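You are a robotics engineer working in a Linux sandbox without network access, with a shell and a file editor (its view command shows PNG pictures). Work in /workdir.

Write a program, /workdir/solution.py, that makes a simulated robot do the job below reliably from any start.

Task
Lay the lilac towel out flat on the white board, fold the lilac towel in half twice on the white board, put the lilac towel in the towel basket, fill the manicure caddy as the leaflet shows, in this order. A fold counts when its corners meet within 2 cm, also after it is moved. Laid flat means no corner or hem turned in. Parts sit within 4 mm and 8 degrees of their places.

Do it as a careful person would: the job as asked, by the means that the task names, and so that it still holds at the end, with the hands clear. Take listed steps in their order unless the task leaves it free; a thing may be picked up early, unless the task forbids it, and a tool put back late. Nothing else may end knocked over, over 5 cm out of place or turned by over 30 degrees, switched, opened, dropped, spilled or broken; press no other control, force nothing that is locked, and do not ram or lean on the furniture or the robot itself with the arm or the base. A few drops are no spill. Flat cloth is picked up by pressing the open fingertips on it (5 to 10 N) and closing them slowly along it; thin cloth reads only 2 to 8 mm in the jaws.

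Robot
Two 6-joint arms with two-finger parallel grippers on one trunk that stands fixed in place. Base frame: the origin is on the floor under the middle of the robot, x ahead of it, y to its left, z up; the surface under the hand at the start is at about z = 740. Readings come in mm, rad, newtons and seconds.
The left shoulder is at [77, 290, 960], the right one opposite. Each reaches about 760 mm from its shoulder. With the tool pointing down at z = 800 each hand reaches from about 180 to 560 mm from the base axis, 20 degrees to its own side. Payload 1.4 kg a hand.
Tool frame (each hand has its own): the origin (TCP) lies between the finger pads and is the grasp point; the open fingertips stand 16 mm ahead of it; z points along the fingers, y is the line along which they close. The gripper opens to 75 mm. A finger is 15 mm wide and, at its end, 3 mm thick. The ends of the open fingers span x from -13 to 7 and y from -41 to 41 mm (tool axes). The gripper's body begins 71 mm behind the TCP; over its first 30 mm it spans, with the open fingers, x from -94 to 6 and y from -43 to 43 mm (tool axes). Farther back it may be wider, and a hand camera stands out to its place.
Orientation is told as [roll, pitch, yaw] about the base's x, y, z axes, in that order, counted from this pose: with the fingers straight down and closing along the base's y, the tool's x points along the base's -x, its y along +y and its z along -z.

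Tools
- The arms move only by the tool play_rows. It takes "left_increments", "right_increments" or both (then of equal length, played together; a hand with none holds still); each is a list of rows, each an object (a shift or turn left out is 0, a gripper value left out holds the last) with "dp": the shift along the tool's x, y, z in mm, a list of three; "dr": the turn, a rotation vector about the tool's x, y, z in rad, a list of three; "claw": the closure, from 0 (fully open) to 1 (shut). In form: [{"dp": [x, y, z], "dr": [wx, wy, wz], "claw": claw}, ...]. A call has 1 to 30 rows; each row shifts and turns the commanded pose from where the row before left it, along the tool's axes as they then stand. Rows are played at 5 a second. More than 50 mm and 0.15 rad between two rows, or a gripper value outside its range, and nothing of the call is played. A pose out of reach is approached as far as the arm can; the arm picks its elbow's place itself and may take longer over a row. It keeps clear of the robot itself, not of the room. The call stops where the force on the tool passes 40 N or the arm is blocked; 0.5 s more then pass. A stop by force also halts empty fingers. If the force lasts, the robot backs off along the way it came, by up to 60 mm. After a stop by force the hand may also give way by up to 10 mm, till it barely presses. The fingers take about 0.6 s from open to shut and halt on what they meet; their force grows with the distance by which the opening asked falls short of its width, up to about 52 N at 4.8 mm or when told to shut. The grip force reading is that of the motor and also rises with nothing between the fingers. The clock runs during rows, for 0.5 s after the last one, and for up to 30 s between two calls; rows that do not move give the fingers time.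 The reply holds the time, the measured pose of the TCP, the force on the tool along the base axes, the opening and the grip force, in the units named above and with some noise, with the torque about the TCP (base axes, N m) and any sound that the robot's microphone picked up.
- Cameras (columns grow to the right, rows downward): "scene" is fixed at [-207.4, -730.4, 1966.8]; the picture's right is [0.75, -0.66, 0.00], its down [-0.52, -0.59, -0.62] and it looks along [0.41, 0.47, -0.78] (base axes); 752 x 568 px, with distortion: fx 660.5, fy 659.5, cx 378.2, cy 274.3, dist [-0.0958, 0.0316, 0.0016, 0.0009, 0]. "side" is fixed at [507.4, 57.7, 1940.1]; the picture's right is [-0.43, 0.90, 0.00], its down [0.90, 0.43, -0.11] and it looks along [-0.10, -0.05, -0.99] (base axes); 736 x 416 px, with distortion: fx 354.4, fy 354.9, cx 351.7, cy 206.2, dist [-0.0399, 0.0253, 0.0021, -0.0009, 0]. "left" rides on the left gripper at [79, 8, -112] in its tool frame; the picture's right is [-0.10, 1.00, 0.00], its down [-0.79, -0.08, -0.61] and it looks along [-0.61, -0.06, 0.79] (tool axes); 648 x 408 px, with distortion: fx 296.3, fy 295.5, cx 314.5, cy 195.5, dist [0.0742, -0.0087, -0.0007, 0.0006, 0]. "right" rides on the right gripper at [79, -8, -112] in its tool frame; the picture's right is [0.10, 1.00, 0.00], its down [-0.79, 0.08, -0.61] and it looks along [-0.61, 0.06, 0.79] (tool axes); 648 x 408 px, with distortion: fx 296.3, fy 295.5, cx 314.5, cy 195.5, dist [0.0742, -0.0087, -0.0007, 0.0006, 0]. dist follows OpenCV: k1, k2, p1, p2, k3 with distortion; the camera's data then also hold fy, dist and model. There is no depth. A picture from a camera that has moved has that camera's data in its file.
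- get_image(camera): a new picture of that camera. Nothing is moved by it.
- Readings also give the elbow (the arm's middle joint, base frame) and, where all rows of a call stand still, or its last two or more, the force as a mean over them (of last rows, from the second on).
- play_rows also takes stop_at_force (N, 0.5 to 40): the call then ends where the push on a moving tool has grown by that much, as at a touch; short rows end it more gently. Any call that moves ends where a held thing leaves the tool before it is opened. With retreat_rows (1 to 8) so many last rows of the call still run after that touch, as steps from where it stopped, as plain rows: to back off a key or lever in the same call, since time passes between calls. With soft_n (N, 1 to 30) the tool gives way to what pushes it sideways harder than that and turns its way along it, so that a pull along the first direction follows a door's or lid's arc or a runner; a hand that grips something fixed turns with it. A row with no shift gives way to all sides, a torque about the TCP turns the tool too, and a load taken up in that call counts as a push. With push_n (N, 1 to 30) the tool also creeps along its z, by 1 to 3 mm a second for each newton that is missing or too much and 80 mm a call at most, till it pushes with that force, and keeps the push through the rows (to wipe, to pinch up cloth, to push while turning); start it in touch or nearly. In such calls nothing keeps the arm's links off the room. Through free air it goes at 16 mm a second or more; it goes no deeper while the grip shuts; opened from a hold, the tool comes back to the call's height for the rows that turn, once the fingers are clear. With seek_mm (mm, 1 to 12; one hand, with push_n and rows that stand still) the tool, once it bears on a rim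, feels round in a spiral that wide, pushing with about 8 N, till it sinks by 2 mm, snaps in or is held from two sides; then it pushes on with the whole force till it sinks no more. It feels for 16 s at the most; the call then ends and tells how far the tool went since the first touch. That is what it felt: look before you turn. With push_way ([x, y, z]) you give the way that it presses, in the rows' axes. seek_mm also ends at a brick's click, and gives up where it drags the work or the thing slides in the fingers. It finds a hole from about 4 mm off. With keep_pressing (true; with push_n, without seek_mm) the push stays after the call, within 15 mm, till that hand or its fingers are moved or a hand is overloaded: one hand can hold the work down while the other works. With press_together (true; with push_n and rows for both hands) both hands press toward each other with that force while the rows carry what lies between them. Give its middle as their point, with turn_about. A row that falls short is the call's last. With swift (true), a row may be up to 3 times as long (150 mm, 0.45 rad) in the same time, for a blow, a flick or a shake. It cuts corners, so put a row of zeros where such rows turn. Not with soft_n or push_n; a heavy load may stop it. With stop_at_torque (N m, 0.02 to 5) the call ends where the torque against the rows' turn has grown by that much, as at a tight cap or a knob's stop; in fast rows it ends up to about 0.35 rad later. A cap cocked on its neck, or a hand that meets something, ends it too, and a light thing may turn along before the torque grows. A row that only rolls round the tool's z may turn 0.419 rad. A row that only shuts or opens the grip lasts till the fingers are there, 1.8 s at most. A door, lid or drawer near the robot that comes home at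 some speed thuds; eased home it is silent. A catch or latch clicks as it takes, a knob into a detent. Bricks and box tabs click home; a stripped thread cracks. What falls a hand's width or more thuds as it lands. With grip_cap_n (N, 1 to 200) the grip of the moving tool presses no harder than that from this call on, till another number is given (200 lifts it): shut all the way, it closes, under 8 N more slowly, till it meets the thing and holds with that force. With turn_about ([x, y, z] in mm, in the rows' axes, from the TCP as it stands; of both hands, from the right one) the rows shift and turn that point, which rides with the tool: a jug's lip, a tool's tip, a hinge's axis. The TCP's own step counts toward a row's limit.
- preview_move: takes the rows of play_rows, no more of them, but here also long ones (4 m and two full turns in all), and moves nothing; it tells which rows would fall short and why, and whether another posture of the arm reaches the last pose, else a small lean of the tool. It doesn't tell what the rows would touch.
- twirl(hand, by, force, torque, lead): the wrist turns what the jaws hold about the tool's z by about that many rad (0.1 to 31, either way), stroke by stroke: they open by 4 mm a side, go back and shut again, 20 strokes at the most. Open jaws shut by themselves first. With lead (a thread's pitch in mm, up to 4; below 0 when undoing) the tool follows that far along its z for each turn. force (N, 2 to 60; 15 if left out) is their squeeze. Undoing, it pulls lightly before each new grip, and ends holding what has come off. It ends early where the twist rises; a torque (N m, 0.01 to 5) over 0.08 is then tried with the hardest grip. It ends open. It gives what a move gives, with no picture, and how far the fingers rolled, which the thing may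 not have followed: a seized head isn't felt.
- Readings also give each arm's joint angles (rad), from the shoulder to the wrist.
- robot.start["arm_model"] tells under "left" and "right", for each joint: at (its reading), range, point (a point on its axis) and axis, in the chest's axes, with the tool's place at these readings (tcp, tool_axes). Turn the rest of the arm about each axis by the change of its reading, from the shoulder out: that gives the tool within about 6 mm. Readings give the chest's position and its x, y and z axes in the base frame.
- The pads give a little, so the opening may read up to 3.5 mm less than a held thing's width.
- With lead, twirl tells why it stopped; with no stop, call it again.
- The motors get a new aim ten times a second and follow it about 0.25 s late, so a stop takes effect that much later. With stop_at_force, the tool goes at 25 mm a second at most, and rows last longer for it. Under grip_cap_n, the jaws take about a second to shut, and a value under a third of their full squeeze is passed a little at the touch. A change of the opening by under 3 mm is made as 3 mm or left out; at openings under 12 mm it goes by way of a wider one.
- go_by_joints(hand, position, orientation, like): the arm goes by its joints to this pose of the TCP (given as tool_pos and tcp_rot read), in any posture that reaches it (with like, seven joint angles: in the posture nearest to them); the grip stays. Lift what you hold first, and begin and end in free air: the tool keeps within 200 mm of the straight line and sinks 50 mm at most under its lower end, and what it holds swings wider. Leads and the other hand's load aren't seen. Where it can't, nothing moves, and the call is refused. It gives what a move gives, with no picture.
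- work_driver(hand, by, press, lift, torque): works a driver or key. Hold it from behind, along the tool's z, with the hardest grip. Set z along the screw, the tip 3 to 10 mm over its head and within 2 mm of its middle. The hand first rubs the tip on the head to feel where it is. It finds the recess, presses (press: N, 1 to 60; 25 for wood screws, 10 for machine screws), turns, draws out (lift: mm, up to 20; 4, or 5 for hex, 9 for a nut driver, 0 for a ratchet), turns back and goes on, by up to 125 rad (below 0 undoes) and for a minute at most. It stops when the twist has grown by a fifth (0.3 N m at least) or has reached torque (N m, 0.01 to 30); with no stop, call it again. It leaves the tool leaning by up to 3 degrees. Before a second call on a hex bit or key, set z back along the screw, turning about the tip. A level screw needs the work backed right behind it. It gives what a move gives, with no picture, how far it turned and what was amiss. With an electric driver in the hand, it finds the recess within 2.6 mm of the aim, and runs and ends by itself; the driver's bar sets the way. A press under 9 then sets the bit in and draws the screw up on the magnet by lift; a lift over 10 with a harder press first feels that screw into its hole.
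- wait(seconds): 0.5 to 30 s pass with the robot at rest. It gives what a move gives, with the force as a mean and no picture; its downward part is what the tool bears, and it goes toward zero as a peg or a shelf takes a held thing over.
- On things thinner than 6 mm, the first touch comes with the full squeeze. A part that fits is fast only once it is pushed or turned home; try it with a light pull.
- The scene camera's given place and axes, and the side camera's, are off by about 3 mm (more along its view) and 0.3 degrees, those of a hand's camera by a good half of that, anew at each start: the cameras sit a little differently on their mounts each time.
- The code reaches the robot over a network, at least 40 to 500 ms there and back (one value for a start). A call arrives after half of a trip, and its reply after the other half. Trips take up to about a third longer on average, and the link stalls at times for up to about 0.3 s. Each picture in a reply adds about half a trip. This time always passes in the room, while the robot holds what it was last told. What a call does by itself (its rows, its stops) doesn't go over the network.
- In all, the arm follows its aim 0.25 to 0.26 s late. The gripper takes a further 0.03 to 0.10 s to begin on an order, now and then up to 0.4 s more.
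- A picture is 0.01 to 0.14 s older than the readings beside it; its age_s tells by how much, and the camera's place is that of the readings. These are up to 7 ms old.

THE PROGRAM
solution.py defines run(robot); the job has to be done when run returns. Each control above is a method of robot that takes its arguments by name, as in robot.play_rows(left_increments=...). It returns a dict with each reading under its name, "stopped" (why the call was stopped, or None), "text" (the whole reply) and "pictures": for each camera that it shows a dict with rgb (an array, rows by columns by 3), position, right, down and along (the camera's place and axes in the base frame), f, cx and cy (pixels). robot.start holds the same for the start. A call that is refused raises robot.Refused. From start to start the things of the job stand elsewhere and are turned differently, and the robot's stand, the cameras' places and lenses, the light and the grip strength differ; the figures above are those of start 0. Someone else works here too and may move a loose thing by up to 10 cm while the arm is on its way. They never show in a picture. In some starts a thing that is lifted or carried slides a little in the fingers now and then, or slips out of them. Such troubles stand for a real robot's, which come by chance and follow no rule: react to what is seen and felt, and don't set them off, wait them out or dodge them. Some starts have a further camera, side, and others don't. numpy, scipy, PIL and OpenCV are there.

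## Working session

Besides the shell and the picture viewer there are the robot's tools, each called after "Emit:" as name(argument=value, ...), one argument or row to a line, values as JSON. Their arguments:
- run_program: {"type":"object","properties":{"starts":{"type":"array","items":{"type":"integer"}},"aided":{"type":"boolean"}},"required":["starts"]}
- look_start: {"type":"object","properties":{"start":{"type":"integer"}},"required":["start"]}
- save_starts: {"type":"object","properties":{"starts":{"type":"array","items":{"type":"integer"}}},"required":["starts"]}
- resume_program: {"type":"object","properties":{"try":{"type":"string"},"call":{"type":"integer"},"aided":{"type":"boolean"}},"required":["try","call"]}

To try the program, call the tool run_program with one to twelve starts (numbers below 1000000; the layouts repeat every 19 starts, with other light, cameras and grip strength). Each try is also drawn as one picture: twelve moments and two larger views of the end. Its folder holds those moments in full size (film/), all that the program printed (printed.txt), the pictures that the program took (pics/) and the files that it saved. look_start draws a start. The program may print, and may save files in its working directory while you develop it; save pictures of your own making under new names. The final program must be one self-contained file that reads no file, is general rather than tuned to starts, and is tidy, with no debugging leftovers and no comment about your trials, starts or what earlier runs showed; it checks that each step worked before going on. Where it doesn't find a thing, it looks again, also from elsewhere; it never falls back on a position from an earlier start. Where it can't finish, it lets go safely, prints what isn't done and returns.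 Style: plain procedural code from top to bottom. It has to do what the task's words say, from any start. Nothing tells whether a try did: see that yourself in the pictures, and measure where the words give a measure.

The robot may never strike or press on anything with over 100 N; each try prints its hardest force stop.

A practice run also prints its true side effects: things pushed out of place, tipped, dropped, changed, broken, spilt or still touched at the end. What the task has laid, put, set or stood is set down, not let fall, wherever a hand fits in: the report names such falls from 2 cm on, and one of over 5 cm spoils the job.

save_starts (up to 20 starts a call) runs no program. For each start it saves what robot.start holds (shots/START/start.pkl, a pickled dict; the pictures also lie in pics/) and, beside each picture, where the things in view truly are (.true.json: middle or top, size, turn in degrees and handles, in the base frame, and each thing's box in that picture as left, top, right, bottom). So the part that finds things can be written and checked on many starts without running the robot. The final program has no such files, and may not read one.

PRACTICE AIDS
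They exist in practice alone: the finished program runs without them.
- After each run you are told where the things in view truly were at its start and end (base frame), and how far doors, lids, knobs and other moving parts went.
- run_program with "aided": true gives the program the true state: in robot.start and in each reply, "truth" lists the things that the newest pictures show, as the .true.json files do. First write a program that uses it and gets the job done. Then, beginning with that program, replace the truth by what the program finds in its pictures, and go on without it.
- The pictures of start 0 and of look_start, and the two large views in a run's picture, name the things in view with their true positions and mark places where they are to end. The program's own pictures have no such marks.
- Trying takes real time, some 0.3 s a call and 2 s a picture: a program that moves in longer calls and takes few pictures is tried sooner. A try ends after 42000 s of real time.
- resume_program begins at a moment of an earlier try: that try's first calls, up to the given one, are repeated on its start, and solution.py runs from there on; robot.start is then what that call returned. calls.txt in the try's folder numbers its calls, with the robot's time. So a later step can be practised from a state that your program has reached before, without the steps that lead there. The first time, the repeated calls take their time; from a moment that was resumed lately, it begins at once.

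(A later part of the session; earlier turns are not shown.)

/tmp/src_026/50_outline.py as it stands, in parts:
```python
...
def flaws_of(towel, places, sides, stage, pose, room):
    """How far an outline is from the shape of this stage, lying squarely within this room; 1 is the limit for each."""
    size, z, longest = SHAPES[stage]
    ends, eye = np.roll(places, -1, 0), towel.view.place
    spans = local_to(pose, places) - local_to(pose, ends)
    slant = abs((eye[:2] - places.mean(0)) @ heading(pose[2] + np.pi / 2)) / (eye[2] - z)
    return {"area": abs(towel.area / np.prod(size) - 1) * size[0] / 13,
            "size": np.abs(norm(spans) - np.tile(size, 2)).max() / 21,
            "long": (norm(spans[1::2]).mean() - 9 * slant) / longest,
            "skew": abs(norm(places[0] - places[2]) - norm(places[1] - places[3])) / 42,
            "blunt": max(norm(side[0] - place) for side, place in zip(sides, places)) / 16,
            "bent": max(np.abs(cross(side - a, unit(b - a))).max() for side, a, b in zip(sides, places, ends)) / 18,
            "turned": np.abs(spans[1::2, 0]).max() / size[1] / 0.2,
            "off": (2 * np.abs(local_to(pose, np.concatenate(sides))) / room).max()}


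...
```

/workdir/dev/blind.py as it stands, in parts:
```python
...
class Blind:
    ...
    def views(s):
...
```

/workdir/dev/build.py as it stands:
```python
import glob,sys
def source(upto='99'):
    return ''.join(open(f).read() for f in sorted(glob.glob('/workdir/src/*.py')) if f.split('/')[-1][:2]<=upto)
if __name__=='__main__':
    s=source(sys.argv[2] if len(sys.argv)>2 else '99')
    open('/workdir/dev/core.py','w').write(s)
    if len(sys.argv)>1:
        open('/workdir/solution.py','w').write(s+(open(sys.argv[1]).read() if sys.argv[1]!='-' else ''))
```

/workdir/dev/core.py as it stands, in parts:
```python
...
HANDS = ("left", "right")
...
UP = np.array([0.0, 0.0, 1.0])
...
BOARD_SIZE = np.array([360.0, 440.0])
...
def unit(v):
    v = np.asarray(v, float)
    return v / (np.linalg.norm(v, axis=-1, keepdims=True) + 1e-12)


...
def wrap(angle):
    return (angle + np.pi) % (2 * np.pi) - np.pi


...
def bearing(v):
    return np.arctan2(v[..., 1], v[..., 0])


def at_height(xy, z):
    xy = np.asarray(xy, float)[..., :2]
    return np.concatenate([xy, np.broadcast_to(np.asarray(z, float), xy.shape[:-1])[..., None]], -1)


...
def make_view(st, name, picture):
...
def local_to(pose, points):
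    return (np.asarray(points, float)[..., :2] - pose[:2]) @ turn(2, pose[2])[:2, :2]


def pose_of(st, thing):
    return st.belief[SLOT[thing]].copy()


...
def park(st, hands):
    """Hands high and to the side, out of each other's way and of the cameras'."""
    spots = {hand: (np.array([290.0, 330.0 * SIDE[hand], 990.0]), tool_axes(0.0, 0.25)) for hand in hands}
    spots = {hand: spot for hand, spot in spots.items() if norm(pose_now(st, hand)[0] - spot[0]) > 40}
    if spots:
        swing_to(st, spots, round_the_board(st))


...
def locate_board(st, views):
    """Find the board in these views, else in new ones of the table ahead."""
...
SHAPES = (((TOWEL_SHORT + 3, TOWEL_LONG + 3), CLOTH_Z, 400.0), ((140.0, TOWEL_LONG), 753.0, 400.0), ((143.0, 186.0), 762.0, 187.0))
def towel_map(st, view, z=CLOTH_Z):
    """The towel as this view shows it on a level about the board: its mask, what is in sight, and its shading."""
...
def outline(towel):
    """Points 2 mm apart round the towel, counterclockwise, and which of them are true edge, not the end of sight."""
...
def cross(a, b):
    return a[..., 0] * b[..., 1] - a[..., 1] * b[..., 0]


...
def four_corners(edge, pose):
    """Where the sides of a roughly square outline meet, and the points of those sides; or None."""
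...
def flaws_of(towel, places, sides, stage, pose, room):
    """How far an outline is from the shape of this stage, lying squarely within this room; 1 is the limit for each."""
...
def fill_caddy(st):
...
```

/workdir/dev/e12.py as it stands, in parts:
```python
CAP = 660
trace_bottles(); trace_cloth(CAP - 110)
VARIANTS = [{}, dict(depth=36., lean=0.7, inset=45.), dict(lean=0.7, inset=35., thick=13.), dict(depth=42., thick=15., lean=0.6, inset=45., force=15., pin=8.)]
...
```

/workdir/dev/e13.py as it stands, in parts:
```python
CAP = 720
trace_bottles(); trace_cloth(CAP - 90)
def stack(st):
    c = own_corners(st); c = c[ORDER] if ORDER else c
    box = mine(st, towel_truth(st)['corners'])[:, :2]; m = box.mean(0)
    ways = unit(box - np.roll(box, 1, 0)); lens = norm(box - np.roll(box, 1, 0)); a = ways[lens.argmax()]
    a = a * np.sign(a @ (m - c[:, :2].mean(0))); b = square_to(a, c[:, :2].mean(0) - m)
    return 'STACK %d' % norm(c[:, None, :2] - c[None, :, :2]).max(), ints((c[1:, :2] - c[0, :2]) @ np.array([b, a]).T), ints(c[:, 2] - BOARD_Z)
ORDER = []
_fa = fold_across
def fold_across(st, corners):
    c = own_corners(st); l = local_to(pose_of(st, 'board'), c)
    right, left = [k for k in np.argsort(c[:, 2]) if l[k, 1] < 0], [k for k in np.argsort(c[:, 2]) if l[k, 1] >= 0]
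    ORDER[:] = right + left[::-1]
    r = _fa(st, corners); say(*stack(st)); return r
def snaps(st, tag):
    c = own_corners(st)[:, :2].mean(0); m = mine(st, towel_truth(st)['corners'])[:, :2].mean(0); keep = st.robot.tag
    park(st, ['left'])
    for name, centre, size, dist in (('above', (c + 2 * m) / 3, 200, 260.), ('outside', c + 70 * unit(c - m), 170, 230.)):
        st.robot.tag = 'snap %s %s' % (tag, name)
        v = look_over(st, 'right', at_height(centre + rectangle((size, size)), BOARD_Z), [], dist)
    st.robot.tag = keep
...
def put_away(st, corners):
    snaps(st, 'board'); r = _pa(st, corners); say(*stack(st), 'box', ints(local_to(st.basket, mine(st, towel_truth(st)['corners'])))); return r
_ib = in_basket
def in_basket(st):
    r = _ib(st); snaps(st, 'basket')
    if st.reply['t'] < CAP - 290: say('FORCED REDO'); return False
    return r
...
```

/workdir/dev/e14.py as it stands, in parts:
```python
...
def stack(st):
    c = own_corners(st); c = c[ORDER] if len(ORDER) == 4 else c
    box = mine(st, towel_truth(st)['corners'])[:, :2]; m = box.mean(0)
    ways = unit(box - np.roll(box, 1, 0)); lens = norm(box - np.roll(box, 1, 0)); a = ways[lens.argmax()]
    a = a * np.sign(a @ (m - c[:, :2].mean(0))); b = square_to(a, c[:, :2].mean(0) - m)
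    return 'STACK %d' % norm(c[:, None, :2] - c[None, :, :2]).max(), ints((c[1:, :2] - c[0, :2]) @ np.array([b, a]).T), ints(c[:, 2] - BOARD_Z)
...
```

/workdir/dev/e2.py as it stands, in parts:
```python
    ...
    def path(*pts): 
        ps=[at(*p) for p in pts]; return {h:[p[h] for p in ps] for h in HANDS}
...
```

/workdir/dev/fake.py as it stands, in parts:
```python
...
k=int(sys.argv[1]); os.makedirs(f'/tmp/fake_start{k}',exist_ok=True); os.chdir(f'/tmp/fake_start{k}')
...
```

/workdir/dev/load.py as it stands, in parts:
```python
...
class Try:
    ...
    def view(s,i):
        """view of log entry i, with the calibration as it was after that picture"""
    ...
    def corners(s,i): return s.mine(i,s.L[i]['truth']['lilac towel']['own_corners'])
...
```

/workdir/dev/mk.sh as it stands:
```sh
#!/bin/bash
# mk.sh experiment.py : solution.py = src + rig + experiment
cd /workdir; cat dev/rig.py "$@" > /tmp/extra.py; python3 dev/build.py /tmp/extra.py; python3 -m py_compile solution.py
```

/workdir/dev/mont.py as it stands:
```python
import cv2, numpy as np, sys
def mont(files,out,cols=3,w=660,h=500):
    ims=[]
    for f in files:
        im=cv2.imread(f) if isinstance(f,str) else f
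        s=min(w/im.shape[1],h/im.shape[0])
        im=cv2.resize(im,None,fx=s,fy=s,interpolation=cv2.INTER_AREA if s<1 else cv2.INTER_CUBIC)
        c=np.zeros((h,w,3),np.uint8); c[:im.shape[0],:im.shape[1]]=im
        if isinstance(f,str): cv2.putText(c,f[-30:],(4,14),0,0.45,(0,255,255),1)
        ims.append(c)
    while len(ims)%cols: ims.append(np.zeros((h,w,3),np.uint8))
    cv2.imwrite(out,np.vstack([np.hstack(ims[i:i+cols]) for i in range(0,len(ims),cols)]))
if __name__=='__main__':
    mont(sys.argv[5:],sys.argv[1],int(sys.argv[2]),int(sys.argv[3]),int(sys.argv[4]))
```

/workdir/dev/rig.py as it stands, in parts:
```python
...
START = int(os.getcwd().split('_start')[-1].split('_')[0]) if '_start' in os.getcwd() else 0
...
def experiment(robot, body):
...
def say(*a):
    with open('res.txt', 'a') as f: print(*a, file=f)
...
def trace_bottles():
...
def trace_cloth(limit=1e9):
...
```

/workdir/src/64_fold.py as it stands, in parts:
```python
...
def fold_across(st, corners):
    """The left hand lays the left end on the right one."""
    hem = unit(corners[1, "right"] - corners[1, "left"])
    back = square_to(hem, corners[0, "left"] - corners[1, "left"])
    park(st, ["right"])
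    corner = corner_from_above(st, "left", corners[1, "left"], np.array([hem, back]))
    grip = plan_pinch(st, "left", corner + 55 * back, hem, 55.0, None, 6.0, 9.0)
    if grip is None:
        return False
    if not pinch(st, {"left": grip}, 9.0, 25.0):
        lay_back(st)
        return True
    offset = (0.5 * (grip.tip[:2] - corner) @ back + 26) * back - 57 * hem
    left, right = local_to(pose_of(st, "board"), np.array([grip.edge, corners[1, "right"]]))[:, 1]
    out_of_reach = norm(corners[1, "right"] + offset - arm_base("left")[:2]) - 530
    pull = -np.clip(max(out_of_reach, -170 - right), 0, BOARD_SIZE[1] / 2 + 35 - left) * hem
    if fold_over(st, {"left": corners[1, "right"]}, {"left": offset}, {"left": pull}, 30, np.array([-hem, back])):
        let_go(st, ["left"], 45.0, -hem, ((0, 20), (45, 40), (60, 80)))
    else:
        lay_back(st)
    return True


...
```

View /workdir/v/m1.png

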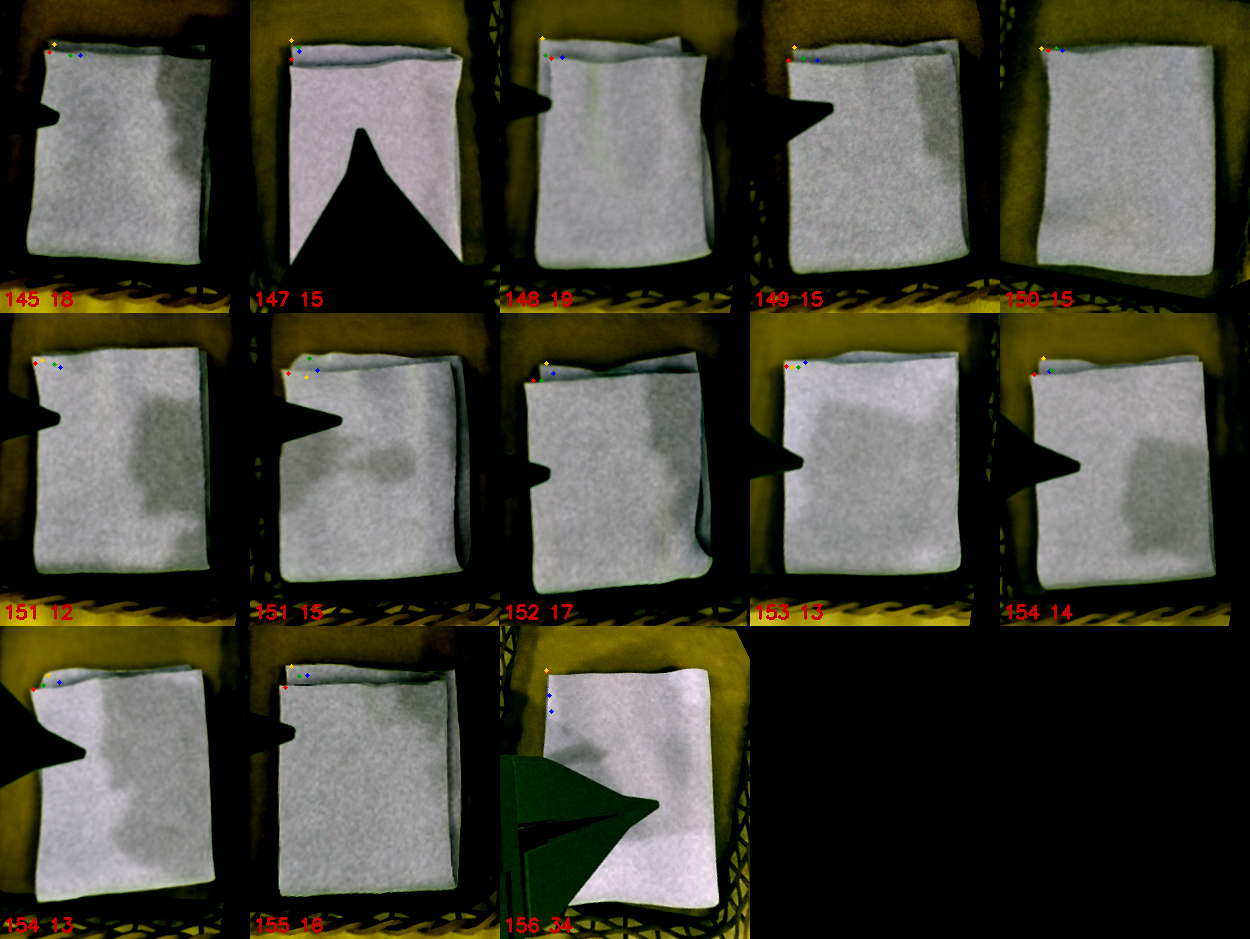

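```bash
cd /workdir/dev; cat > t86.py <<'E'
from blind import *
R=pickle.load(open('/tmp/f2.pkl','rb'))
print(np.sort([-(r['R1']@r['R0'].T@at_height(-r['F'][0],0))[2] for r in R]).round(2).tolist())
for d in sorted(glob.glob('/workdir/runs/026_start*')):
    B=Blind(d); cams=[f[:-4].split('_')[-1][0] for f in B.files]; T=B.times
    for i in range(len(cams)-5):
        if ''.join(cams[i:i+6])=='lllrlr' and 10<T[i+2]-T[i+1]<22 and T[i+1]-T[i]<8 and 6<T[i+4]-T[i+3]<11:
            P=[]
            for j in (1,2,4):
                p=json.load(open(B.files[i+j][:-4]+'.json')); p['rgb']=np.zeros((408,648,3),np.uint8); v=make_view(B.st,'left',p); P.append((v.tool,v.tool_axes))
            back=unit(np.cross(P[0][1][:,1],UP)); back*=-np.sign(back[0])
            print(B.k,int(T[i]),*[(ints:=np.round(p).astype(int).tolist(),'lean %.2f droop %.2f spin %.2f'%(np.arccos(-A[2,2]),-(A@P[0][1].T@back)[2],wrap(bearing(A@P[0][1].T@back)-bearing(back)))) for p,A in P])
E
python3 t86.py | tr -d "'(),"
```

```text
[0.01 0.04 0.04 0.05 0.05 0.05 0.05 0.06 0.06 0.07 0.07 0.08 0.08 0.08 0.08 0.09 0.09 0.09 0.1 0.11 0.11 0.11 0.11 0.12 0.12 0.12 0.13 0.13 0.13 0.13 0.13 0.14 0.14 0.15 0.15 0.15 0.15 0.16 0.16 0.16 0.16 0.16 0.16 0.16 0.16 0.17 0.17 0.17 0.17 0.19 0.19 0.19 0.19 0.19 0.22 0.22 0.23 0.24 0.25 0.26 0.27 0.3 0.3 0.3]
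157 737 [464 121 849] lean 0.21 droop -0.00 spin 0.00 [461 57 886] lean 0.21 droop -0.01 spin 0.01 [453 -74 816] lean 0.30 droop 0.06 spin 0.00
157 1613 [433 130 847] lean 0.21 droop -0.00 spin 0.00 [438 54 887] lean 0.20 droop -0.01 spin 0.01 [447 -71 813] lean 0.28 droop 0.05 spin 0.01
158 225 [452 132 844] lean 0.20 droop -0.00 spin 0.00 [456 53 885] lean 0.20 droop -0.00 spin 0.00 [455 -72 810] lean 0.34 droop 0.11 spin 0.01
159 196 [460 191 848] lean 0.21 droop -0.00 spin 0.00 [455 62 885] lean 0.21 droop -0.00 spin 0.00 [455 -73 817] lean 0.31 droop 0.07 spin 0.00
159 759 [450 182 847] lean 0.21 droop 0.00 spin 0.00 [454 67 887] lean 0.22 droop -0.00 spin 0.01 [461 -66 816] lean 0.30 droop 0.06 spin 0.01
159 1329 [459 182 846] lean 0.20 droop 0.00 spin 0.00 [470 71 883] lean 0.21 droop 0.01 spin -0.00 [470 -62 816] lean 0.31 droop 0.08 spin 0.00
160 490 [459 244 845] lean 0.15 droop -0.00 spin 0.00 [455 115 882] lean 0.16 droop 0.00 spin 0.00 [452 -11 813] lean 0.16 droop 0.01 spin 0.00
161 239 [455 184 848] lean 0.23 droop -0.00 spin 0.00 [461 69 884] lean 0.23 droop -0.00 spin -0.01 [468 -56 814] lean 0.29 droop 0.03 spin -0.01
162 218 [465 90 847] lean 0.16 droop 0.00 spin 0.00 [456 13 886] lean 0.20 droop 0.04 spin 0.00 [441 -113 811] lean 0.40 droop 0.17 spin 0.02
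163 334 [454 187 843] lean 0.17 droop -0.00 spin 0.00 [454 75 885] lean 0.17 droop 0.00 spin 0.00 [448 -52 808] lean 0.27 droop 0.08 spin 0.00
164 223 [445 92 840] lean 0.14 droop -0.00 spin 0.00 [461 21 881] lean 0.16 droop 0.01 spin 0.00 [456 -98 804] lean 0.39 droop 0.17 spin 0.02
165 177 [442 150 842] lean 0.17 droop 0.00 spin 0.00 [450 72 883] lean 0.15 droop -0.02 spin 0.00 [454 -59 810] lean 0.24 droop 0.06 spin 0.01
165 1126 [445 145 843] lean 0.17 droop 0.00 spin 0.00 [453 70 885] lean 0.16 droop -0.01 spin 0.01 [454 -62 813] lean 0.25 droop 0.06 spin 0.00
166 208 [462 85 847] lean 0.24 droop 0.00 spin 0.00 [461 14 886] lean 0.24 droop 0.00 spin 0.00 [452 -118 816] lean 0.43 droop 0.12 spin 0.01
166 885 [479 98 849] lean 0.24 droop -0.00 spin 0.00 [472 11 887] lean 0.24 droop -0.00 spin 0.01 [452 -115 820] lean 0.44 droop 0.14 spin 0.01
167 207 [461 143 850] lean 0.23 droop 0.00 spin 0.00 [457 58 892] lean 0.22 droop -0.01 spin 0.00 [464 -66 819] lean 0.31 droop 0.05 spin 0.00
168 261 [448 82 844] lean 0.22 droop 0.00 spin 0.00 [457 -1 888] lean 0.22 droop -0.01 spin 0.01 [470 -125 814] lean 0.46 droop 0.14 spin 0.02
168 685 [456 78 845] lean 0.22 droop 0.00 spin 0.00 [464 3 885] lean 0.22 droop 0.00 spin 0.00 [466 -121 814] lean 0.45 droop 0.15 spin 0.02
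```

```bash
cd /workdir/dev; cat > t87.py <<'E'
from blind import *
# quartered / halved / flat towel maps for a crease measure
D=[]
def add(st,v,name,true=None):
    tw=towel_map(st,v)
    if tw.area<12000: return
    stage=int(np.argmin([abs(np.log(tw.area/np.prod(s[0]))) for s in SHAPES]))
    b=pose_of(st,'board'); m=tw.grid[tw.mask].mean(0); inb=local_to(b,m)[1]<-280
    t2=towel_map(st,v,SHAPES[stage][1]); e,real=outline(t2)
    if len(e)<80 or real.mean()<0.9: return
    box=cv2.boxPoints(cv2.minAreaRect(e.astype(np.float32))); s=max(box[1]-box[0],box[2]-box[1],key=norm)
    pose=np.r_[m,bearing(s)+np.pi/2] if inb else b
    f=four_corners(e,pose)
    if f is None: return
    fl=flaws_of(t2,*f,stage,pose,BOARD_SIZE+16)
    if max(fl.values())>1.25: return
    i,j=np.nonzero(t2.mask); sl=np.s_[max(i.min()-8,0):i.max()+8,max(j.min()-8,0):j.max()+8]
    D.append(dict(name=name,stage=stage,inb=inb,fl=fl,mask=t2.mask[sl],shade=t2.shade[sl].astype(np.float32),true=true))
for d in sorted(glob.glob('/workdir/runs/026_start*')):
    B=Blind(d)
    for v in B.views():
        if v.tool[2]>930: add(B.st,v,'%d %.0f'%(B.k,v.t))
for d in sorted(glob.glob('/workdir/runs/0*_start*')):
    if int(os.path.basename(d)[:3]) not in (16,17,24,25): continue
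    T=Try(d)
    for j in T.shots:
        if T.L[j]['tag'] in('see_towel','shape_of','in_basket') and j in T.file and T.L[j]['kw']['camera'] in HANDS:
            add(T.st,T.view(j),'%d #%d'%(T.k,j),T.corners(j))
pickle.dump(D,open('/tmp/crease.pkl','wb')); print(len(D),[sum(d['stage']==s for d in D) for s in range(3)])
E
time python3 t87.py
cat > t88.py <<'E'
from load import *
D=pickle.load(open('/tmp/crease.pkl','rb'))
def crease(d,inset=9,k=7):
    inner=ndimage.distance_transform_edt(d['mask'])>inset
    sh=np.where(d['mask'],d['shade'],np.median(d['shade'][d['mask']]))
    hat=ndimage.grey_closing(sh,k)-sh
    return np.sort(hat[inner])[-25], hat*inner
ims=[]
for stage in (2,1,0):
    S=[d for d in D if d['stage']==stage and max(d['fl'].values())<1]; c=np.array([crease(d)[0] for d in S]); print(stage,len(S),np.percentile(c,(10,50,75,90,95,100)).round(3).tolist())
    for i in np.argsort(-c)[:(24,8,8)[2-stage]]:
        d=S[i]; im=np.clip((d['shade']-np.median(d['shade'][d['mask']]))*300+150,0,255).astype(np.uint8); im=cv2.cvtColor(cv2.resize(im,(200,200)),cv2.COLOR_GRAY2BGR)
        cv2.putText(im,'%s %.3f'%(d['name'],c[i]),(2,14),0,0.5,(0,0,255),1); ims.append(im)
mont(ims,'/workdir/v/m1.png',8,200,200)
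E
python3 t88.py
```

```text
287 [84, 78, 125]
2 99 [0.034, 0.045, 0.227, 0.333, 0.379, 0.53]
1 71 [0.026, 0.034, 0.042, 0.058, 0.067, 0.089]
0 73 [0.03, 0.035, 0.038, 0.043, 0.046, 0.058]
real	1m28.316s
user	1m17.426s
sys	0m9.200s
```

View /workdir/v/m1.png

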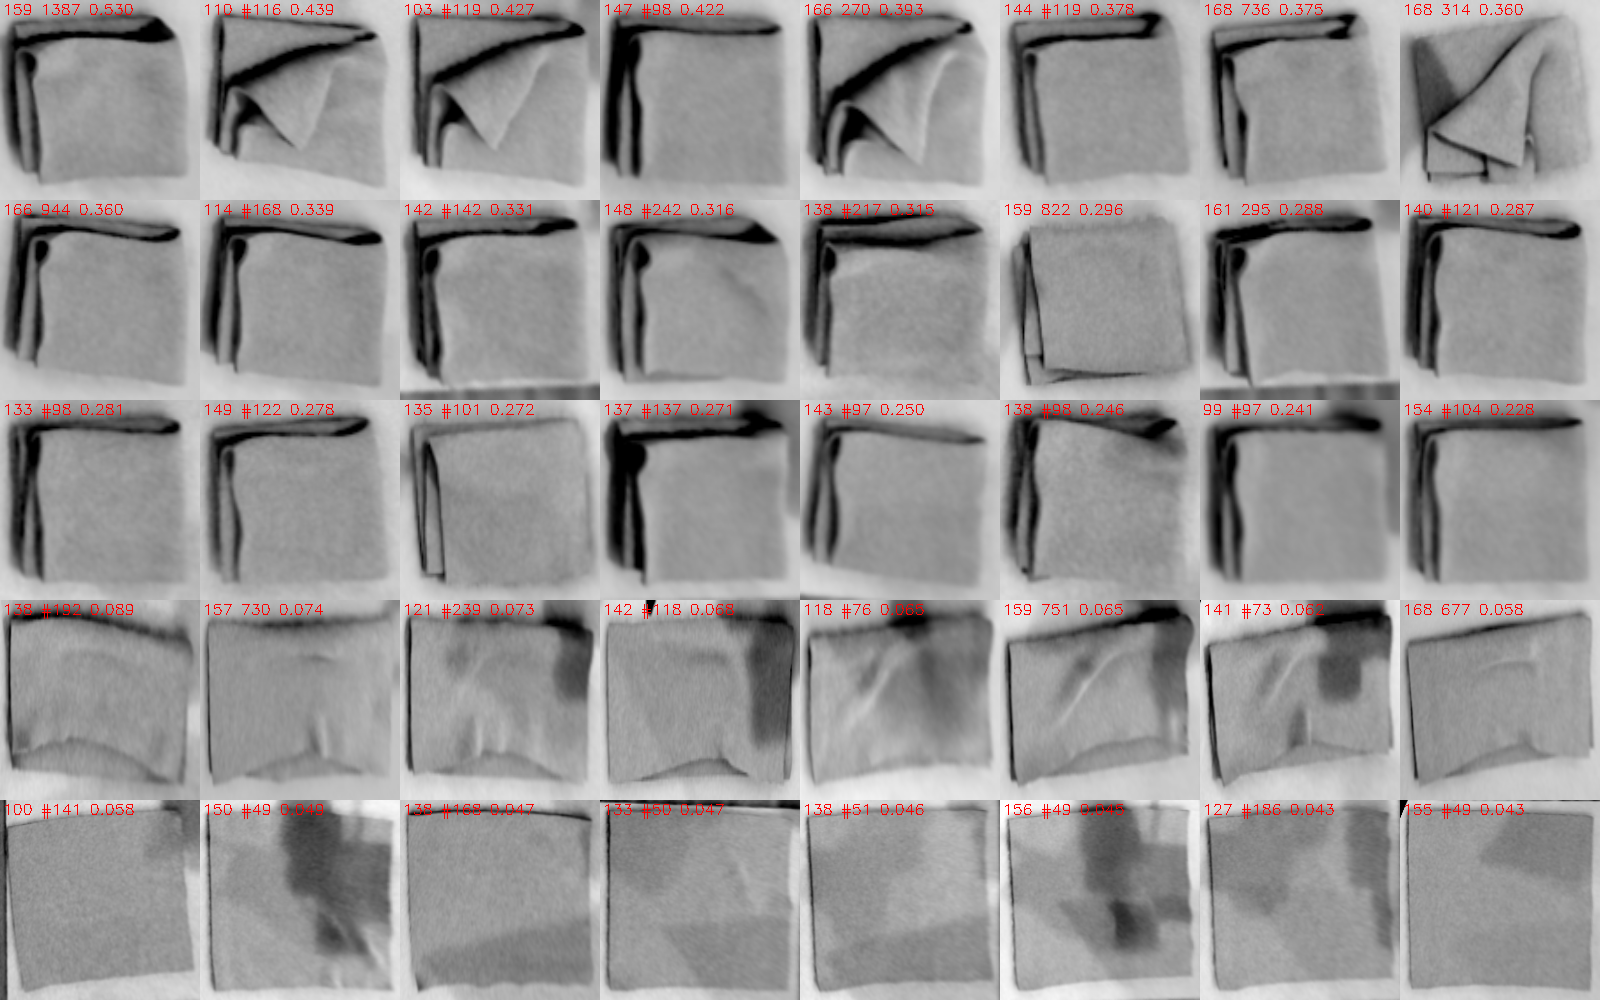

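```bash
cd /workdir/dev; sed -i 's/inset=9/inset=19/; s/\[:(24,8,8)\[2-stage\]\]/[:(16,0,0)[2-stage]]/' t88.py; python3 t88.py; python3 - <<'E'
from load import *
R=pickle.load(open('/tmp/f2.pkl','rb'))
for r in R: r['droop']=-(r['R1']@r['R0'].T@at_height(-r['F'][0],0))[2]
for r in sorted(R,key=lambda r:-r['droop']):
    if r['droop']>0.185 or r['d'].endswith(('103','110')): print(r['d'],'droop %.2f lean %.2f>%.2f'%(r['droop'],r['lean0'],r['lean']),'t0',r['tip0'],'in',r['in0'],'t1',r['tip1'],'pull',r['pull'],'w',r['w'],r['fin'][1:].round().tolist())
print(np.sort([r['tip0'][0] for r in R]).round().tolist())
E
```

```text
2 99 [0.022, 0.032, 0.036, 0.04, 0.047, 0.427]
1 71 [0.024, 0.031, 0.036, 0.042, 0.044, 0.058]
0 73 [0.027, 0.033, 0.037, 0.042, 0.046, 0.055]
015_start79 droop 0.30 lean 0.19>0.62 t0 [-47.4 -54.5] in [  3.9 -13. ] t1 [-49.1  55.1] pull [ 0.5 50. ] w 6.8 [[-1.0, -3.0], [2.0, -14.0], [1.0, 3.0]]
024_start136 droop 0.30 lean 0.17>0.57 t0 [-49.3 -47.7] in [  2.8 -17.8] t1 [-50.1  57.3] pull [ 7.5 54.8] w 7.6 [[0.0, 6.0], [4.0, 1.0], [4.0, 14.0]]
013_start41 droop 0.30 lean 0.14>0.57 t0 [-58.1 -38.2] in [ -6.2 -12.4] t1 [-46.1  53.9] pull [12.9 55.7] w 7.0 [[-1.0, 3.0], [-2.0, -5.0], [11.0, 13.0]]
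015_start76 droop 0.27 lean 0.18>0.58 t0 [-44.9 -50.1] in [  4.6 -11.2] t1 [-45.2  56.3] pull [10.5 52.9] w 8.0 [[-2.0, -5.0], [4.0, -3.0], [6.0, 9.0]]
016_start98 droop 0.26 lean 0.17>0.51 t0 [-47.9 -46.6] in [  3.9 -11.7] t1 [-52.1  57.5] pull [-0.9 56.9] w 7.4 [[-2.0, -3.0], [-1.0, -5.0], [-2.0, 10.0]]
024_start133 droop 0.25 lean 0.16>0.52 t0 [-46.7 -44.9] in [  8. -16.] t1 [-47.3  56.9] pull [10.  51.2] w 6.2 [[2.0, 1.0], [-5.0, -5.0], [-2.0, 13.0]]
017_start117 droop 0.24 lean 0.16>0.51 t0 [-52.5 -41.4] in [  2.2 -13.2] t1 [-53.3  58.5] pull [ 4.3 54.6] w 7.2 [[-0.0, -1.0], [2.0, -7.0], [0.0, 8.0]]
014_start60 droop 0.23 lean 0.15>0.51 t0 [-61.6 -40.3] in [ -5.5 -11.8] t1 [-56.8  44.7] pull [-0.5 52.9] w 6.8 [[-1.0, 1.0], [2.0, -8.0], [5.0, 5.0]]
017_start114 droop 0.22 lean 0.17>0.47 t0 [-56.6 -46.4] in [ -0.2 -12. ] t1 [-51.3  54.1] pull [-4.1 56.4] w 7.7 [[1.0, 1.0], [-3.0, -7.0], [2.0, 12.0]]
024_start143 droop 0.22 lean 0.17>0.46 t0 [-47.7 -41.5] in [  7.  -14.6] t1 [-52.5  62.5] pull [ 1.5 53.6] w 6.3 [[-1.0, -1.0], [-4.0, -6.0], [-2.0, 11.0]]
017_start126 droop 0.19 lean 0.16>0.42 t0 [-46.3 -44.9] in [  6.7 -16.1] t1 [-42.7  70.5] pull [ 7.1 69.9] w 6.5 [[5.0, 6.0], [11.0, 11.0], [8.0, 18.0]]
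024_start134 droop 0.19 lean 0.16>0.42 t0 [-45.  -40.6] in [  4.9 -13.1] t1 [-47.1  58.9] pull [ 9.1 53.4] w 7.7 [[2.0, -0.0], [2.0, -2.0], [-3.0, 11.0]]
014_start73 droop 0.19 lean 0.14>0.47 t0 [-56.2 -33.2] in [  1.5 -20.6] t1 [-43.3  44.1] pull [ 3.5 65.3] w 7.5 [[-5.0, 5.0], [3.0, -10.0], [7.0, -0.0]]
025_start145 droop 0.19 lean 0.17>0.46 t0 [-40.4 -24. ] in [ 10.4 -14.3] t1 [-50.1  65.5] pull [-0.   0.5] w 6.0 [[3.0, 6.0], [10.0, 1.0], [9.0, 14.0]]
025_start149 droop 0.19 lean 0.17>0.47 t0 [-41.9 -26.2] in [ 11.1 -10.1] t1 [-54.   56.2] pull [ 0.2 -0.9] w 8.5 [[2.0, -1.0], [-1.0, -8.0], [-0.0, 10.0]]
016_start110 droop 0.11 lean 0.16>0.31 t0 [-49.9 -41.2] in [  6.3 -18.6] t1 [-54.3  58.4] pull [ 3.9 43.6] w 7.0 [[3.0, 5.0], [-6.0, -1.0], [-3.0, 13.0]]
016_start103 droop 0.09 lean 0.17>0.27 t0 [-43.4 -45. ] in [ 10.8 -19.6] t1 [-42.7  60. ] pull [2.5 8.7] w 6.7 [[5.0, 2.0], [1.0, 3.0], [-3.0, 13.0]]
[-62.0, -61.0, -61.0, -59.0, -59.0, -58.0, -58.0, -58.0, -57.0, -57.0, -56.0, -56.0, -55.0, -54.0, -54.0, -53.0, -53.0, -53.0, -53.0, -53.0, -52.0, -52.0, -51.0, -51.0, -50.0, -50.0, -49.0, -49.0, -49.0, -48.0, -48.0, -48.0, -48.0, -47.0, -47.0, -47.0, -47.0, -47.0, -47.0, -47.0, -46.0, -46.0, -46.0, -46.0, -46.0, -45.0, -45.0, -45.0, -44.0, -44.0, -43.0, -43.0, -43.0, -43.0, -42.0, -42.0, -42.0, -41.0, -40.0, -40.0, -39.0, -39.0, -39.0, -32.0]
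```

View /workdir/v/m1.png

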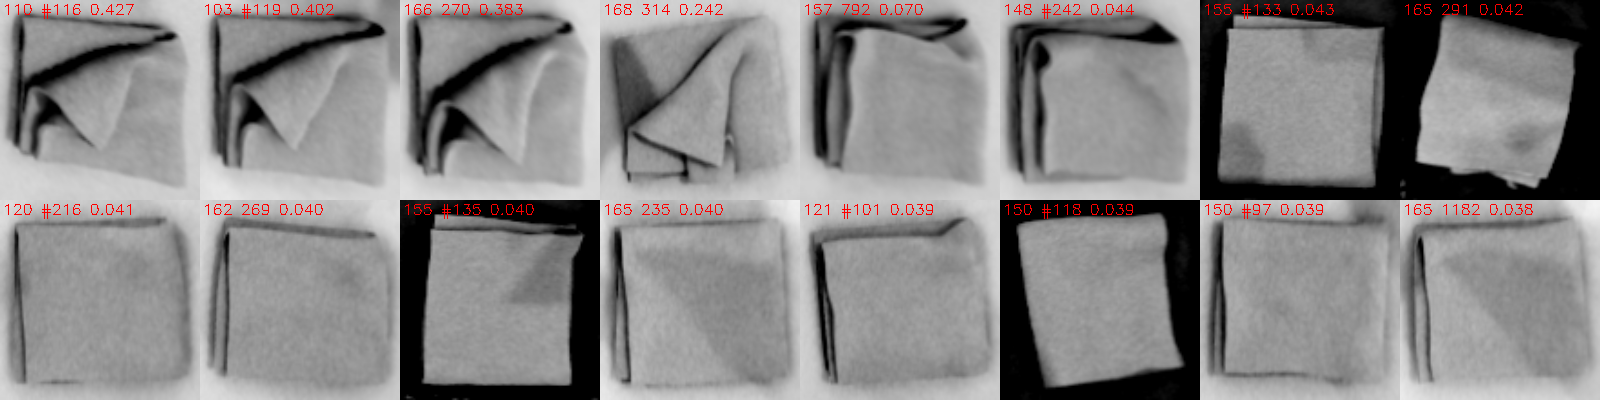

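```bash
cd /workdir; python3 - <<'E'
p='src/50_outline.py'; s=open(p).read()
s=s.replace('''    return {"area": abs(''','''    furrows = (ndimage.grey_closing(towel.shade, 7) - towel.shade)[ndimage.distance_transform_edt(towel.mask) > 19]
    return {"creased": (furrows > 0.13).sum() / 25,
            "area": abs(''')
open(p,'w').write(s)
p='src/64_fold.py'; s=open(p).read()
s=s.replace("@ back + 26) * back","@ back + 29) * back")
open(p,'w').write(s)
e=open('dev/e13.py').read()
e=e.replace("CAP = 720","CAP = 760").replace("trace_cloth(CAP - 90)","trace_cloth(CAP - 110)")
e=e.replace("""(('above', (c + 2 * m) / 3, 200, 260.), ('outside', c + 70 * unit(c - m), 170, 230.))""","""(('above', (c + 2 * m) / 3, 200, 260.),)""")
e=e.replace("snaps(st, 'board'); r = _pa","COUNT[0] += 1; say('DEPTH', depth()); r = _pa")
e=e.replace("ORDER = []\n","""ORDER = []
COUNT = [0]
def depth(): return (44.0, 52.0)[(COUNT[0] + START // 2) % 2]
_pp = plan_pinch
def plan_pinch(st, hand, edge, inward, d, *a, **k):
    return _pp(st, hand, edge, inward, depth() if k.get('rock') == 2.0 else d, *a, **k)
""")
e=e.replace("c[ORDER] if ORDER else c","c[ORDER] if len(ORDER) == 4 else c")
e=e.replace("CAP - 290","CAP - 310")
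open('dev/e15.py','w').write(e)
E
sh dev/mk.sh dev/e15.py; cat dev/fake.py | head -60; RUN=27 FLAT=1 timeout 550 python3 dev/fake.py 14 | tail -3; cut -c1-160 /tmp/fake_start14/res.txt | tail -20
```

```text
# kinematic stand-in robot to catch coding errors: python3 dev/fake.py START
import sys,pickle,os,json,importlib.util,numpy as np
sys.path.insert(0,'/workdir/dev')
k=int(sys.argv[1]); os.makedirs(f'/tmp/fake_start{k}',exist_ok=True); os.chdir(f'/tmp/fake_start{k}')
spec=importlib.util.spec_from_file_location('sol','/workdir/solution.py'); S=importlib.util.module_from_spec(spec); spec.loader.exec_module(S)
class Fake:
    class Refused(Exception): pass
    def __init__(s):
        s.start=pickle.load(open(f'/workdir/shots/{k}/start.pkl','rb')); T={}
        for c in ('side','scene','left','right'):
            for t in json.load(open(f'/workdir/shots/{k}/pics/000_{c}.true.json'))['things']:
                if 'centre' in t: T[t['name']]=t
        if os.environ.get('FLAT'):
            b=T['white board']['centre']; T['lilac towel'].update(lies_open=1.0,centre=[b[0],b[1],748],own_corners=[[b[0]+x,b[1]+y,748] for x,y in ((-140,180),(-140,-180),(140,-180),(140,180))])
        s.T=T; s.held=None; s.B=S.leaflet_order(); s.start['truth']=list(T.values()); s.r={a:b for a,b in s.start.items() if a!='pictures'}; s.r['stopped']=None; s.r['text']=''
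        s.start['pictures']={n:dict(p) for n,p in s.start['pictures'].items()}
        s.pose={h:S.read_pose(s.start,h) for h in S.HANDS}; s.seat={}
        for h in S.HANDS:
            v=S.raw_view(h,s.start['pictures'][h]); p,R=s.pose[h]; s.seat[h]=(R.T@(v.place-p),R.T@v.axes)
        for n,p in s.start['pictures'].items(): p['rgb']=s.render(S.raw_view(n,p))
    def play_rows(s,left_increments=None,right_increments=None,**kw):
        s.r=dict(s.r)
        for h,rows in (('left',left_increments),('right',right_increments)):
            if not rows: continue
            assert len(rows)<=30
            p,R=s.pose[h]
            for row in rows:
                assert S.norm(row.get('dp',[0,0,0]))<=50 and S.norm(row.get('dr',[0,0,0]))<=0.15,row
                p=p+R@row.get('dp',[0,0,0]); R=R@S.rot_of(row.get('dr',[0,0,0]))
                if 'claw' in row: s.r[h+'_grip_width']=s.jaws(h,p,R,75*(1-row['claw']))
                if s.held and h=='left':
                    b,off,w=s.held; f=p+R@off; s.T[S.NAMES[b.name]]['centre']=(np.r_[f[:2],max(f[2],743)]+[0,0,b.height/2]).tolist(); s.axis=R@s.ax
            s.pose[h]=(p,R); s.r[h+'_tool_pos']=p.tolist(); s.r[h+'_tcp_rot']=S.Rotation.from_matrix(R@S.tool_axes(0,0).T).as_euler('xyz').tolist(); n=len(rows)
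        s.r['t']+=n*0.2+0.7; s.r['truth']=list(s.T.values())
        return s.r
    def foot(s,b): t=s.T[S.NAMES[b.name]]; return np.array(t['centre'])-[0,0,b.height/2]
    def jaws(s,h,p,R,w):
        if h!='left': return max(2,w)
        if s.held:
            if w<=s.held[2]: return s.held[2]
            t=s.T[S.NAMES[s.held[0].name]]; t['centre'][2]=(748 if t['centre'][1]>s.T['white board']['centre'][1]+230 else 745)+s.held[0].height/2; s.held=None
        for b in s.B:
            f=s.foot(b); th=2*(b.cap if p[2]-f[2]>b.neck else b.radius)
            if S.norm((p-f)[:2])<8 and p[2]-f[2]<b.height and w<th: s.held=(b,(f-p)@R,th); s.ax=S.UP@R; return th
        return max(2,w)
    def render(s,v):
        W=np.array([220.,205,185]); col=lambda n: tuple(map(float,W*np.exp(S.TINTS[n][2]-(S.TINTS[n][0]+S.TINTS[n][1])/3+np.array([S.TINTS[n][0],0,S.TINTS[n][1]]))))
        im=np.zeros(v.rgb.shape,np.uint8); im[:]=(190,140,85)
        def poly(P,c,dense=True):
            P=np.asarray(P,float)
            if dense: P=np.concatenate([np.linspace(a,b,40) for a,b in zip(P,np.roll(P,-1,0))])
            L=(P-v.place)@v.axes; P=P[(L[:,2]>15)&(S.norm(L[:,:2])<1.48*L[:,2])]
            if len(P)>2: q=np.int32(S.project(v,P)*16); S.cv2.fillPoly(im,[q if dense else S.cv2.convexHull(q)],c,S.cv2.LINE_8,4)
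        pose=lambda t,d=0: [*t['centre'][:2],np.radians(t['yaw']+d)]
        poly(S.placed(pose(s.T['white board'],90),S.at_height(S.rectangle(S.BOARD_SIZE),745)),tuple(W))
        k=s.T['towel basket']; kp=[*k['centre'][:2],np.radians((k['yaw']+45)%90-45)]
        poly(S.placed(kp,S.at_height(S.rectangle((280,240)),784)),(70,45,30)); poly(S.placed(kp,S.at_height(S.rectangle((248,208)),745)),(170,135,90))
        im=np.where((im==(70,45,30)).all(-1,keepdims=True),im*np.random.default_rng(0).uniform(0.2,1.8,im.shape[:2]+(1,)),im).astype(np.uint8)
        poly(s.T['lilac towel'].get('shape',s.T['lilac towel']['own_corners']),(170,125,175))
        c=pose(s.T['manicure caddy']); poly(S.placed(c,S.at_height(S.rectangle(S.CADDY_SIZE),766)),col('wood'))
    pinch #181-189 t=400+15 (True, ['r w2.0 c0[-39, 23, 20] 0.00 d45'])
    draw_out right #189-191 t=416+11 (True, 'r w2.0 c0[136, -47, 21]')
    second_corner left #191-193 t=427+4 None
  see_towel #196-205 t=436+20 ('open 1.0 area 0.27', ['1.00@2:3', '0.96@3:4', '0.95@0:4', '0.92@1:4'])
    pinch #205-213 t=457+15 (True, ['r w2.0 c1[62, 21, 11] 0.00 d45'])
    draw_out right #213-215 t=472+11 (True, 'r w2.0 c0[136, -46, 21]')
    second_corner left #215-217 t=483+3 None
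  see_towel #220-229 t=492+20 ('open 1.0 area 0.28', ['0.98@2:4', '1.00@3:4', '1.00@0:2', '0.98@1:1'])
    pinch #229-237 t=512+14 (True, ['r w2.0 c0[-36, 54, 21] 0.00 d45'])
    draw_out right #237-239 t=527+11 (True, 'r w2.0 c0[136, -47, 21]')
    second_corner left #239-241 t=538+3 None
  see_towel #244-253 t=547+19 ('open 1.0 area 0.28', ['1.00@2:7', '0.99@3:7', '0.96@0:3', '1.00@1:3'])
    pinch #253-261 t=566+15 (True, ['r w2.0 c0[-14, 44, 15] 0.00 d45'])
    draw_out right #261-263 t=581+11 (True, 'r w2.0 c0[136, -47, 21]')
    second_corner left #263-265 t=593+4 None
  see_towel #268-277 t=602+20 ('open 1.0 area 0.28', ['1.00@2:4', '1.00@3:2', '0.99@0:5', '1.00@1:5'])
    pinch #277-285 t=622+15 (True, ['r w2.0 c0[-27, 74, 20] 0.00 d45'])
    draw_out right #285-287 t=638+11 (True, 'r w2.0 c0[136, -47, 21]')
    second_corner left #287-289 t=649+3 None
cloth stopped Late()
```

```bash
cd /workdir; cut -c1-170 /tmp/fake_start14/res.txt | head -30; cat > dev/e16.py <<'E'
trace_bottles()
def body(st):
    locate_board(st, [make_view(st, n, p) for n, p in st.robot.start['pictures'].items()])
    park(st, HANDS)
    try: fill_caddy(st)
    except GiveUp as e: say('bottles stopped', repr(e))
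def run(robot): experiment(robot, body)
E
sh dev/mk.sh dev/e16.py; rm /tmp/fake_start14/res.txt; RUN=27 FLAT=1 timeout 550 python3 dev/fake.py 14 | tail -3; cut -c1-160 /tmp/fake_start14/res.txt | tail -12
```

```text
locate_board #0-0 t=0+0 [-0.9, 1.0]
  see_towel #0-3 t=0+5 ('open 1.0 area 0.99', ['1.00@1:2', '1.00@2:2', '0.96@3:3', '0.88@0:1'])
  shape_of #3-3 t=5+0 (0, {}, [[-149, 172, 3], [-130, -187, 3], [149, -172, 3], [130, 187, 3]])
    pinch #3-12 t=5+16 (True, ['l w2.0 c0[25, -40, 34] 1.00 d39', 'r w2.0 c1[-10, -40, 41] 1.00 d39'])
    fold_over #12-22 t=22+13 (True, ['l w2.0 c0[28, -131, 17]', 'r w2.0 c1[-13, -137, 19]'], 'pairs [280, 280, 280, 280] spread 456 (3d 456)')
  fold_forward #3-24 t=5+34 (True, 'pairs [140, 140, 140, 140] spread 391 (3d 391)', [[-124, 177, 8], [-105, -189, 8], [35, -181, 8], [15, 184, 8]])
  see_towel #24-27 t=40+9 ('open 1.0 area 0.51', ['1.00@1:5', '0.88@2:5', '1.00@3:4', '0.96@0:5'])
  shape_of #27-27 t=49+0 (1, {}, [[-124, 177, 8], [-105, -189, 8], [35, -181, 8], [15, 184, 8]])
    corner_from_above left #28-30 t=52+4 [-3, -1]
    pinch #30-38 t=56+15 (True, ['l w2.0 c0[70, 49, 5] 1.00 d55'])
      corner_from_above right #40-42 t=75+3 [-3, 77]
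    fold_over #38-49 t=71+21 (True, ['l w2.0 c2[-55, -130, 71]'], 'pairs [140, 140, 140, 140] spread 391 (3d 391)')
  fold_across #27-51 t=49+47 (True, 'pairs [143, 143, 143, 143] spread 234 (3d 234)', [[-118, -3, 17], [-108, -189, 17], [35, -181, 17], [25, 4, 17]])
STACK 234 [[-49, 134], [-224, 71], [-175, -64]] [17, 17, 17, 17]
  see_towel #51-54 t=96+6 ('open 1.0 area 0.27', ['0.99@1:11', '0.99@2:12', '1.00@3:12', '0.93@0:10'])
  shape_of #54-54 t=102+0 (2, {}, [[-118, -3, 17], [-108, -189, 17], [35, -181, 17], [25, 4, 17]])
DEPTH 44.0
    find_basket #54-56 t=102+2 [0.8, 2.0]
    pinch #56-64 t=105+15 (True, ['r w2.0 c1[68, -18, -16] 1.00 d44'])
  put_away #54-70 t=102+40 (True, 'pairs [143, 143, 143, 143] spread 234 (3d 234)', [[84, -301, 17], [-102, -310, 17], [-94, -453, 17], [91, -443, 17]])
STACK 234 [[134, -49], [71, -224], [-64, -175]] [17, 17, 17, 17] box [[155, 264], [161, 411], [-17, 462], [-23, 329]]
  in_basket #70-72 t=143+3 (True, {}, 'pairs [143, 143, 143, 143] spread 234 (3d 234)', [762, 762, 762, 762])
FORCED REDO
  see_towel #74-82 t=150+16 ('open 1.0 area 0.28', ['1.00@2:13', '0.98@3:14', '0.95@0:11', '1.00@1:11'])
  shape_of #82-84 t=166+4 (None, {'area': 15.54, 'size': 10.68, 'off': 1.98}, [[84, -301, 17], [-102, -310, 17], [-94, -453, 17], [91, -443, 17]])
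    pinch #84-92 t=169+17 (True, ['r w2.0 c1[11, 42, 22] 1.00 d45'])
    draw_out right #92-95 t=187+18 (True, 'r w2.0 c0[-115, -47, 62]')
    second_corner left #95-97 t=204+3 None
  see_towel #100-109 t=213+23 ('open 1.0 area 0.28', ['1.00@2:2', '1.00@3:1', '1.00@0:1', '1.00@1:2'])
    pinch #109-117 t=236+15 (True, ['r w2.0 c0[-64, 31, 27] 0.00 d45'])
    take_bottle red lacquer #209-217 t=390+14 (True, 'hold', 62, 'lean 0.35 tilt 0.2', 15.4, 0.0)
      follow_caddy red lacquer #219-219 t=408+0 (True, 'mid', [-31.2, -40.3, 93.4], 'true', ([-31.3, -37.9, 90.7], 0))
      follow_caddy red lacquer #221-221 t=411+0 (True, 'mid', [1.2, -2.5, 16.4], 'true', ([6.6, 6.1, 15.3], 0))
      > release_bottle red lacquer ([-4.1, -0.6, -30.3], ([-4.3, 1.5, -23.0], 0))
    seat_bottle red lacquer #217-226 t=404+20 (True, ([-4.3, 1.5, -18.0], 0))
  fill_socket red lacquer #209-226 t=390+34 
  in_socket red lacquer #228-228 t=427+0 (1, ([-4.3, 1.5, -18.0], 0))
  in_socket red lacquer #230-230 t=430+0 (2, ([-4.3, 1.5, -18.0], 0))
  in_socket red lacquer #232-232 t=433+0 (3, ([-4.3, 1.5, -18.0], 0))
  in_socket red lacquer #234-234 t=438+0 (4, ([-4.3, 1.5, -18.0], 0))
  survey_kit #234-242 t=438+14 ([-1.4, -1.3], [1, 2, 0, 2, 1, 1, 1])
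bottles stopped GiveUp('not all bottles are seen in their sockets')
```

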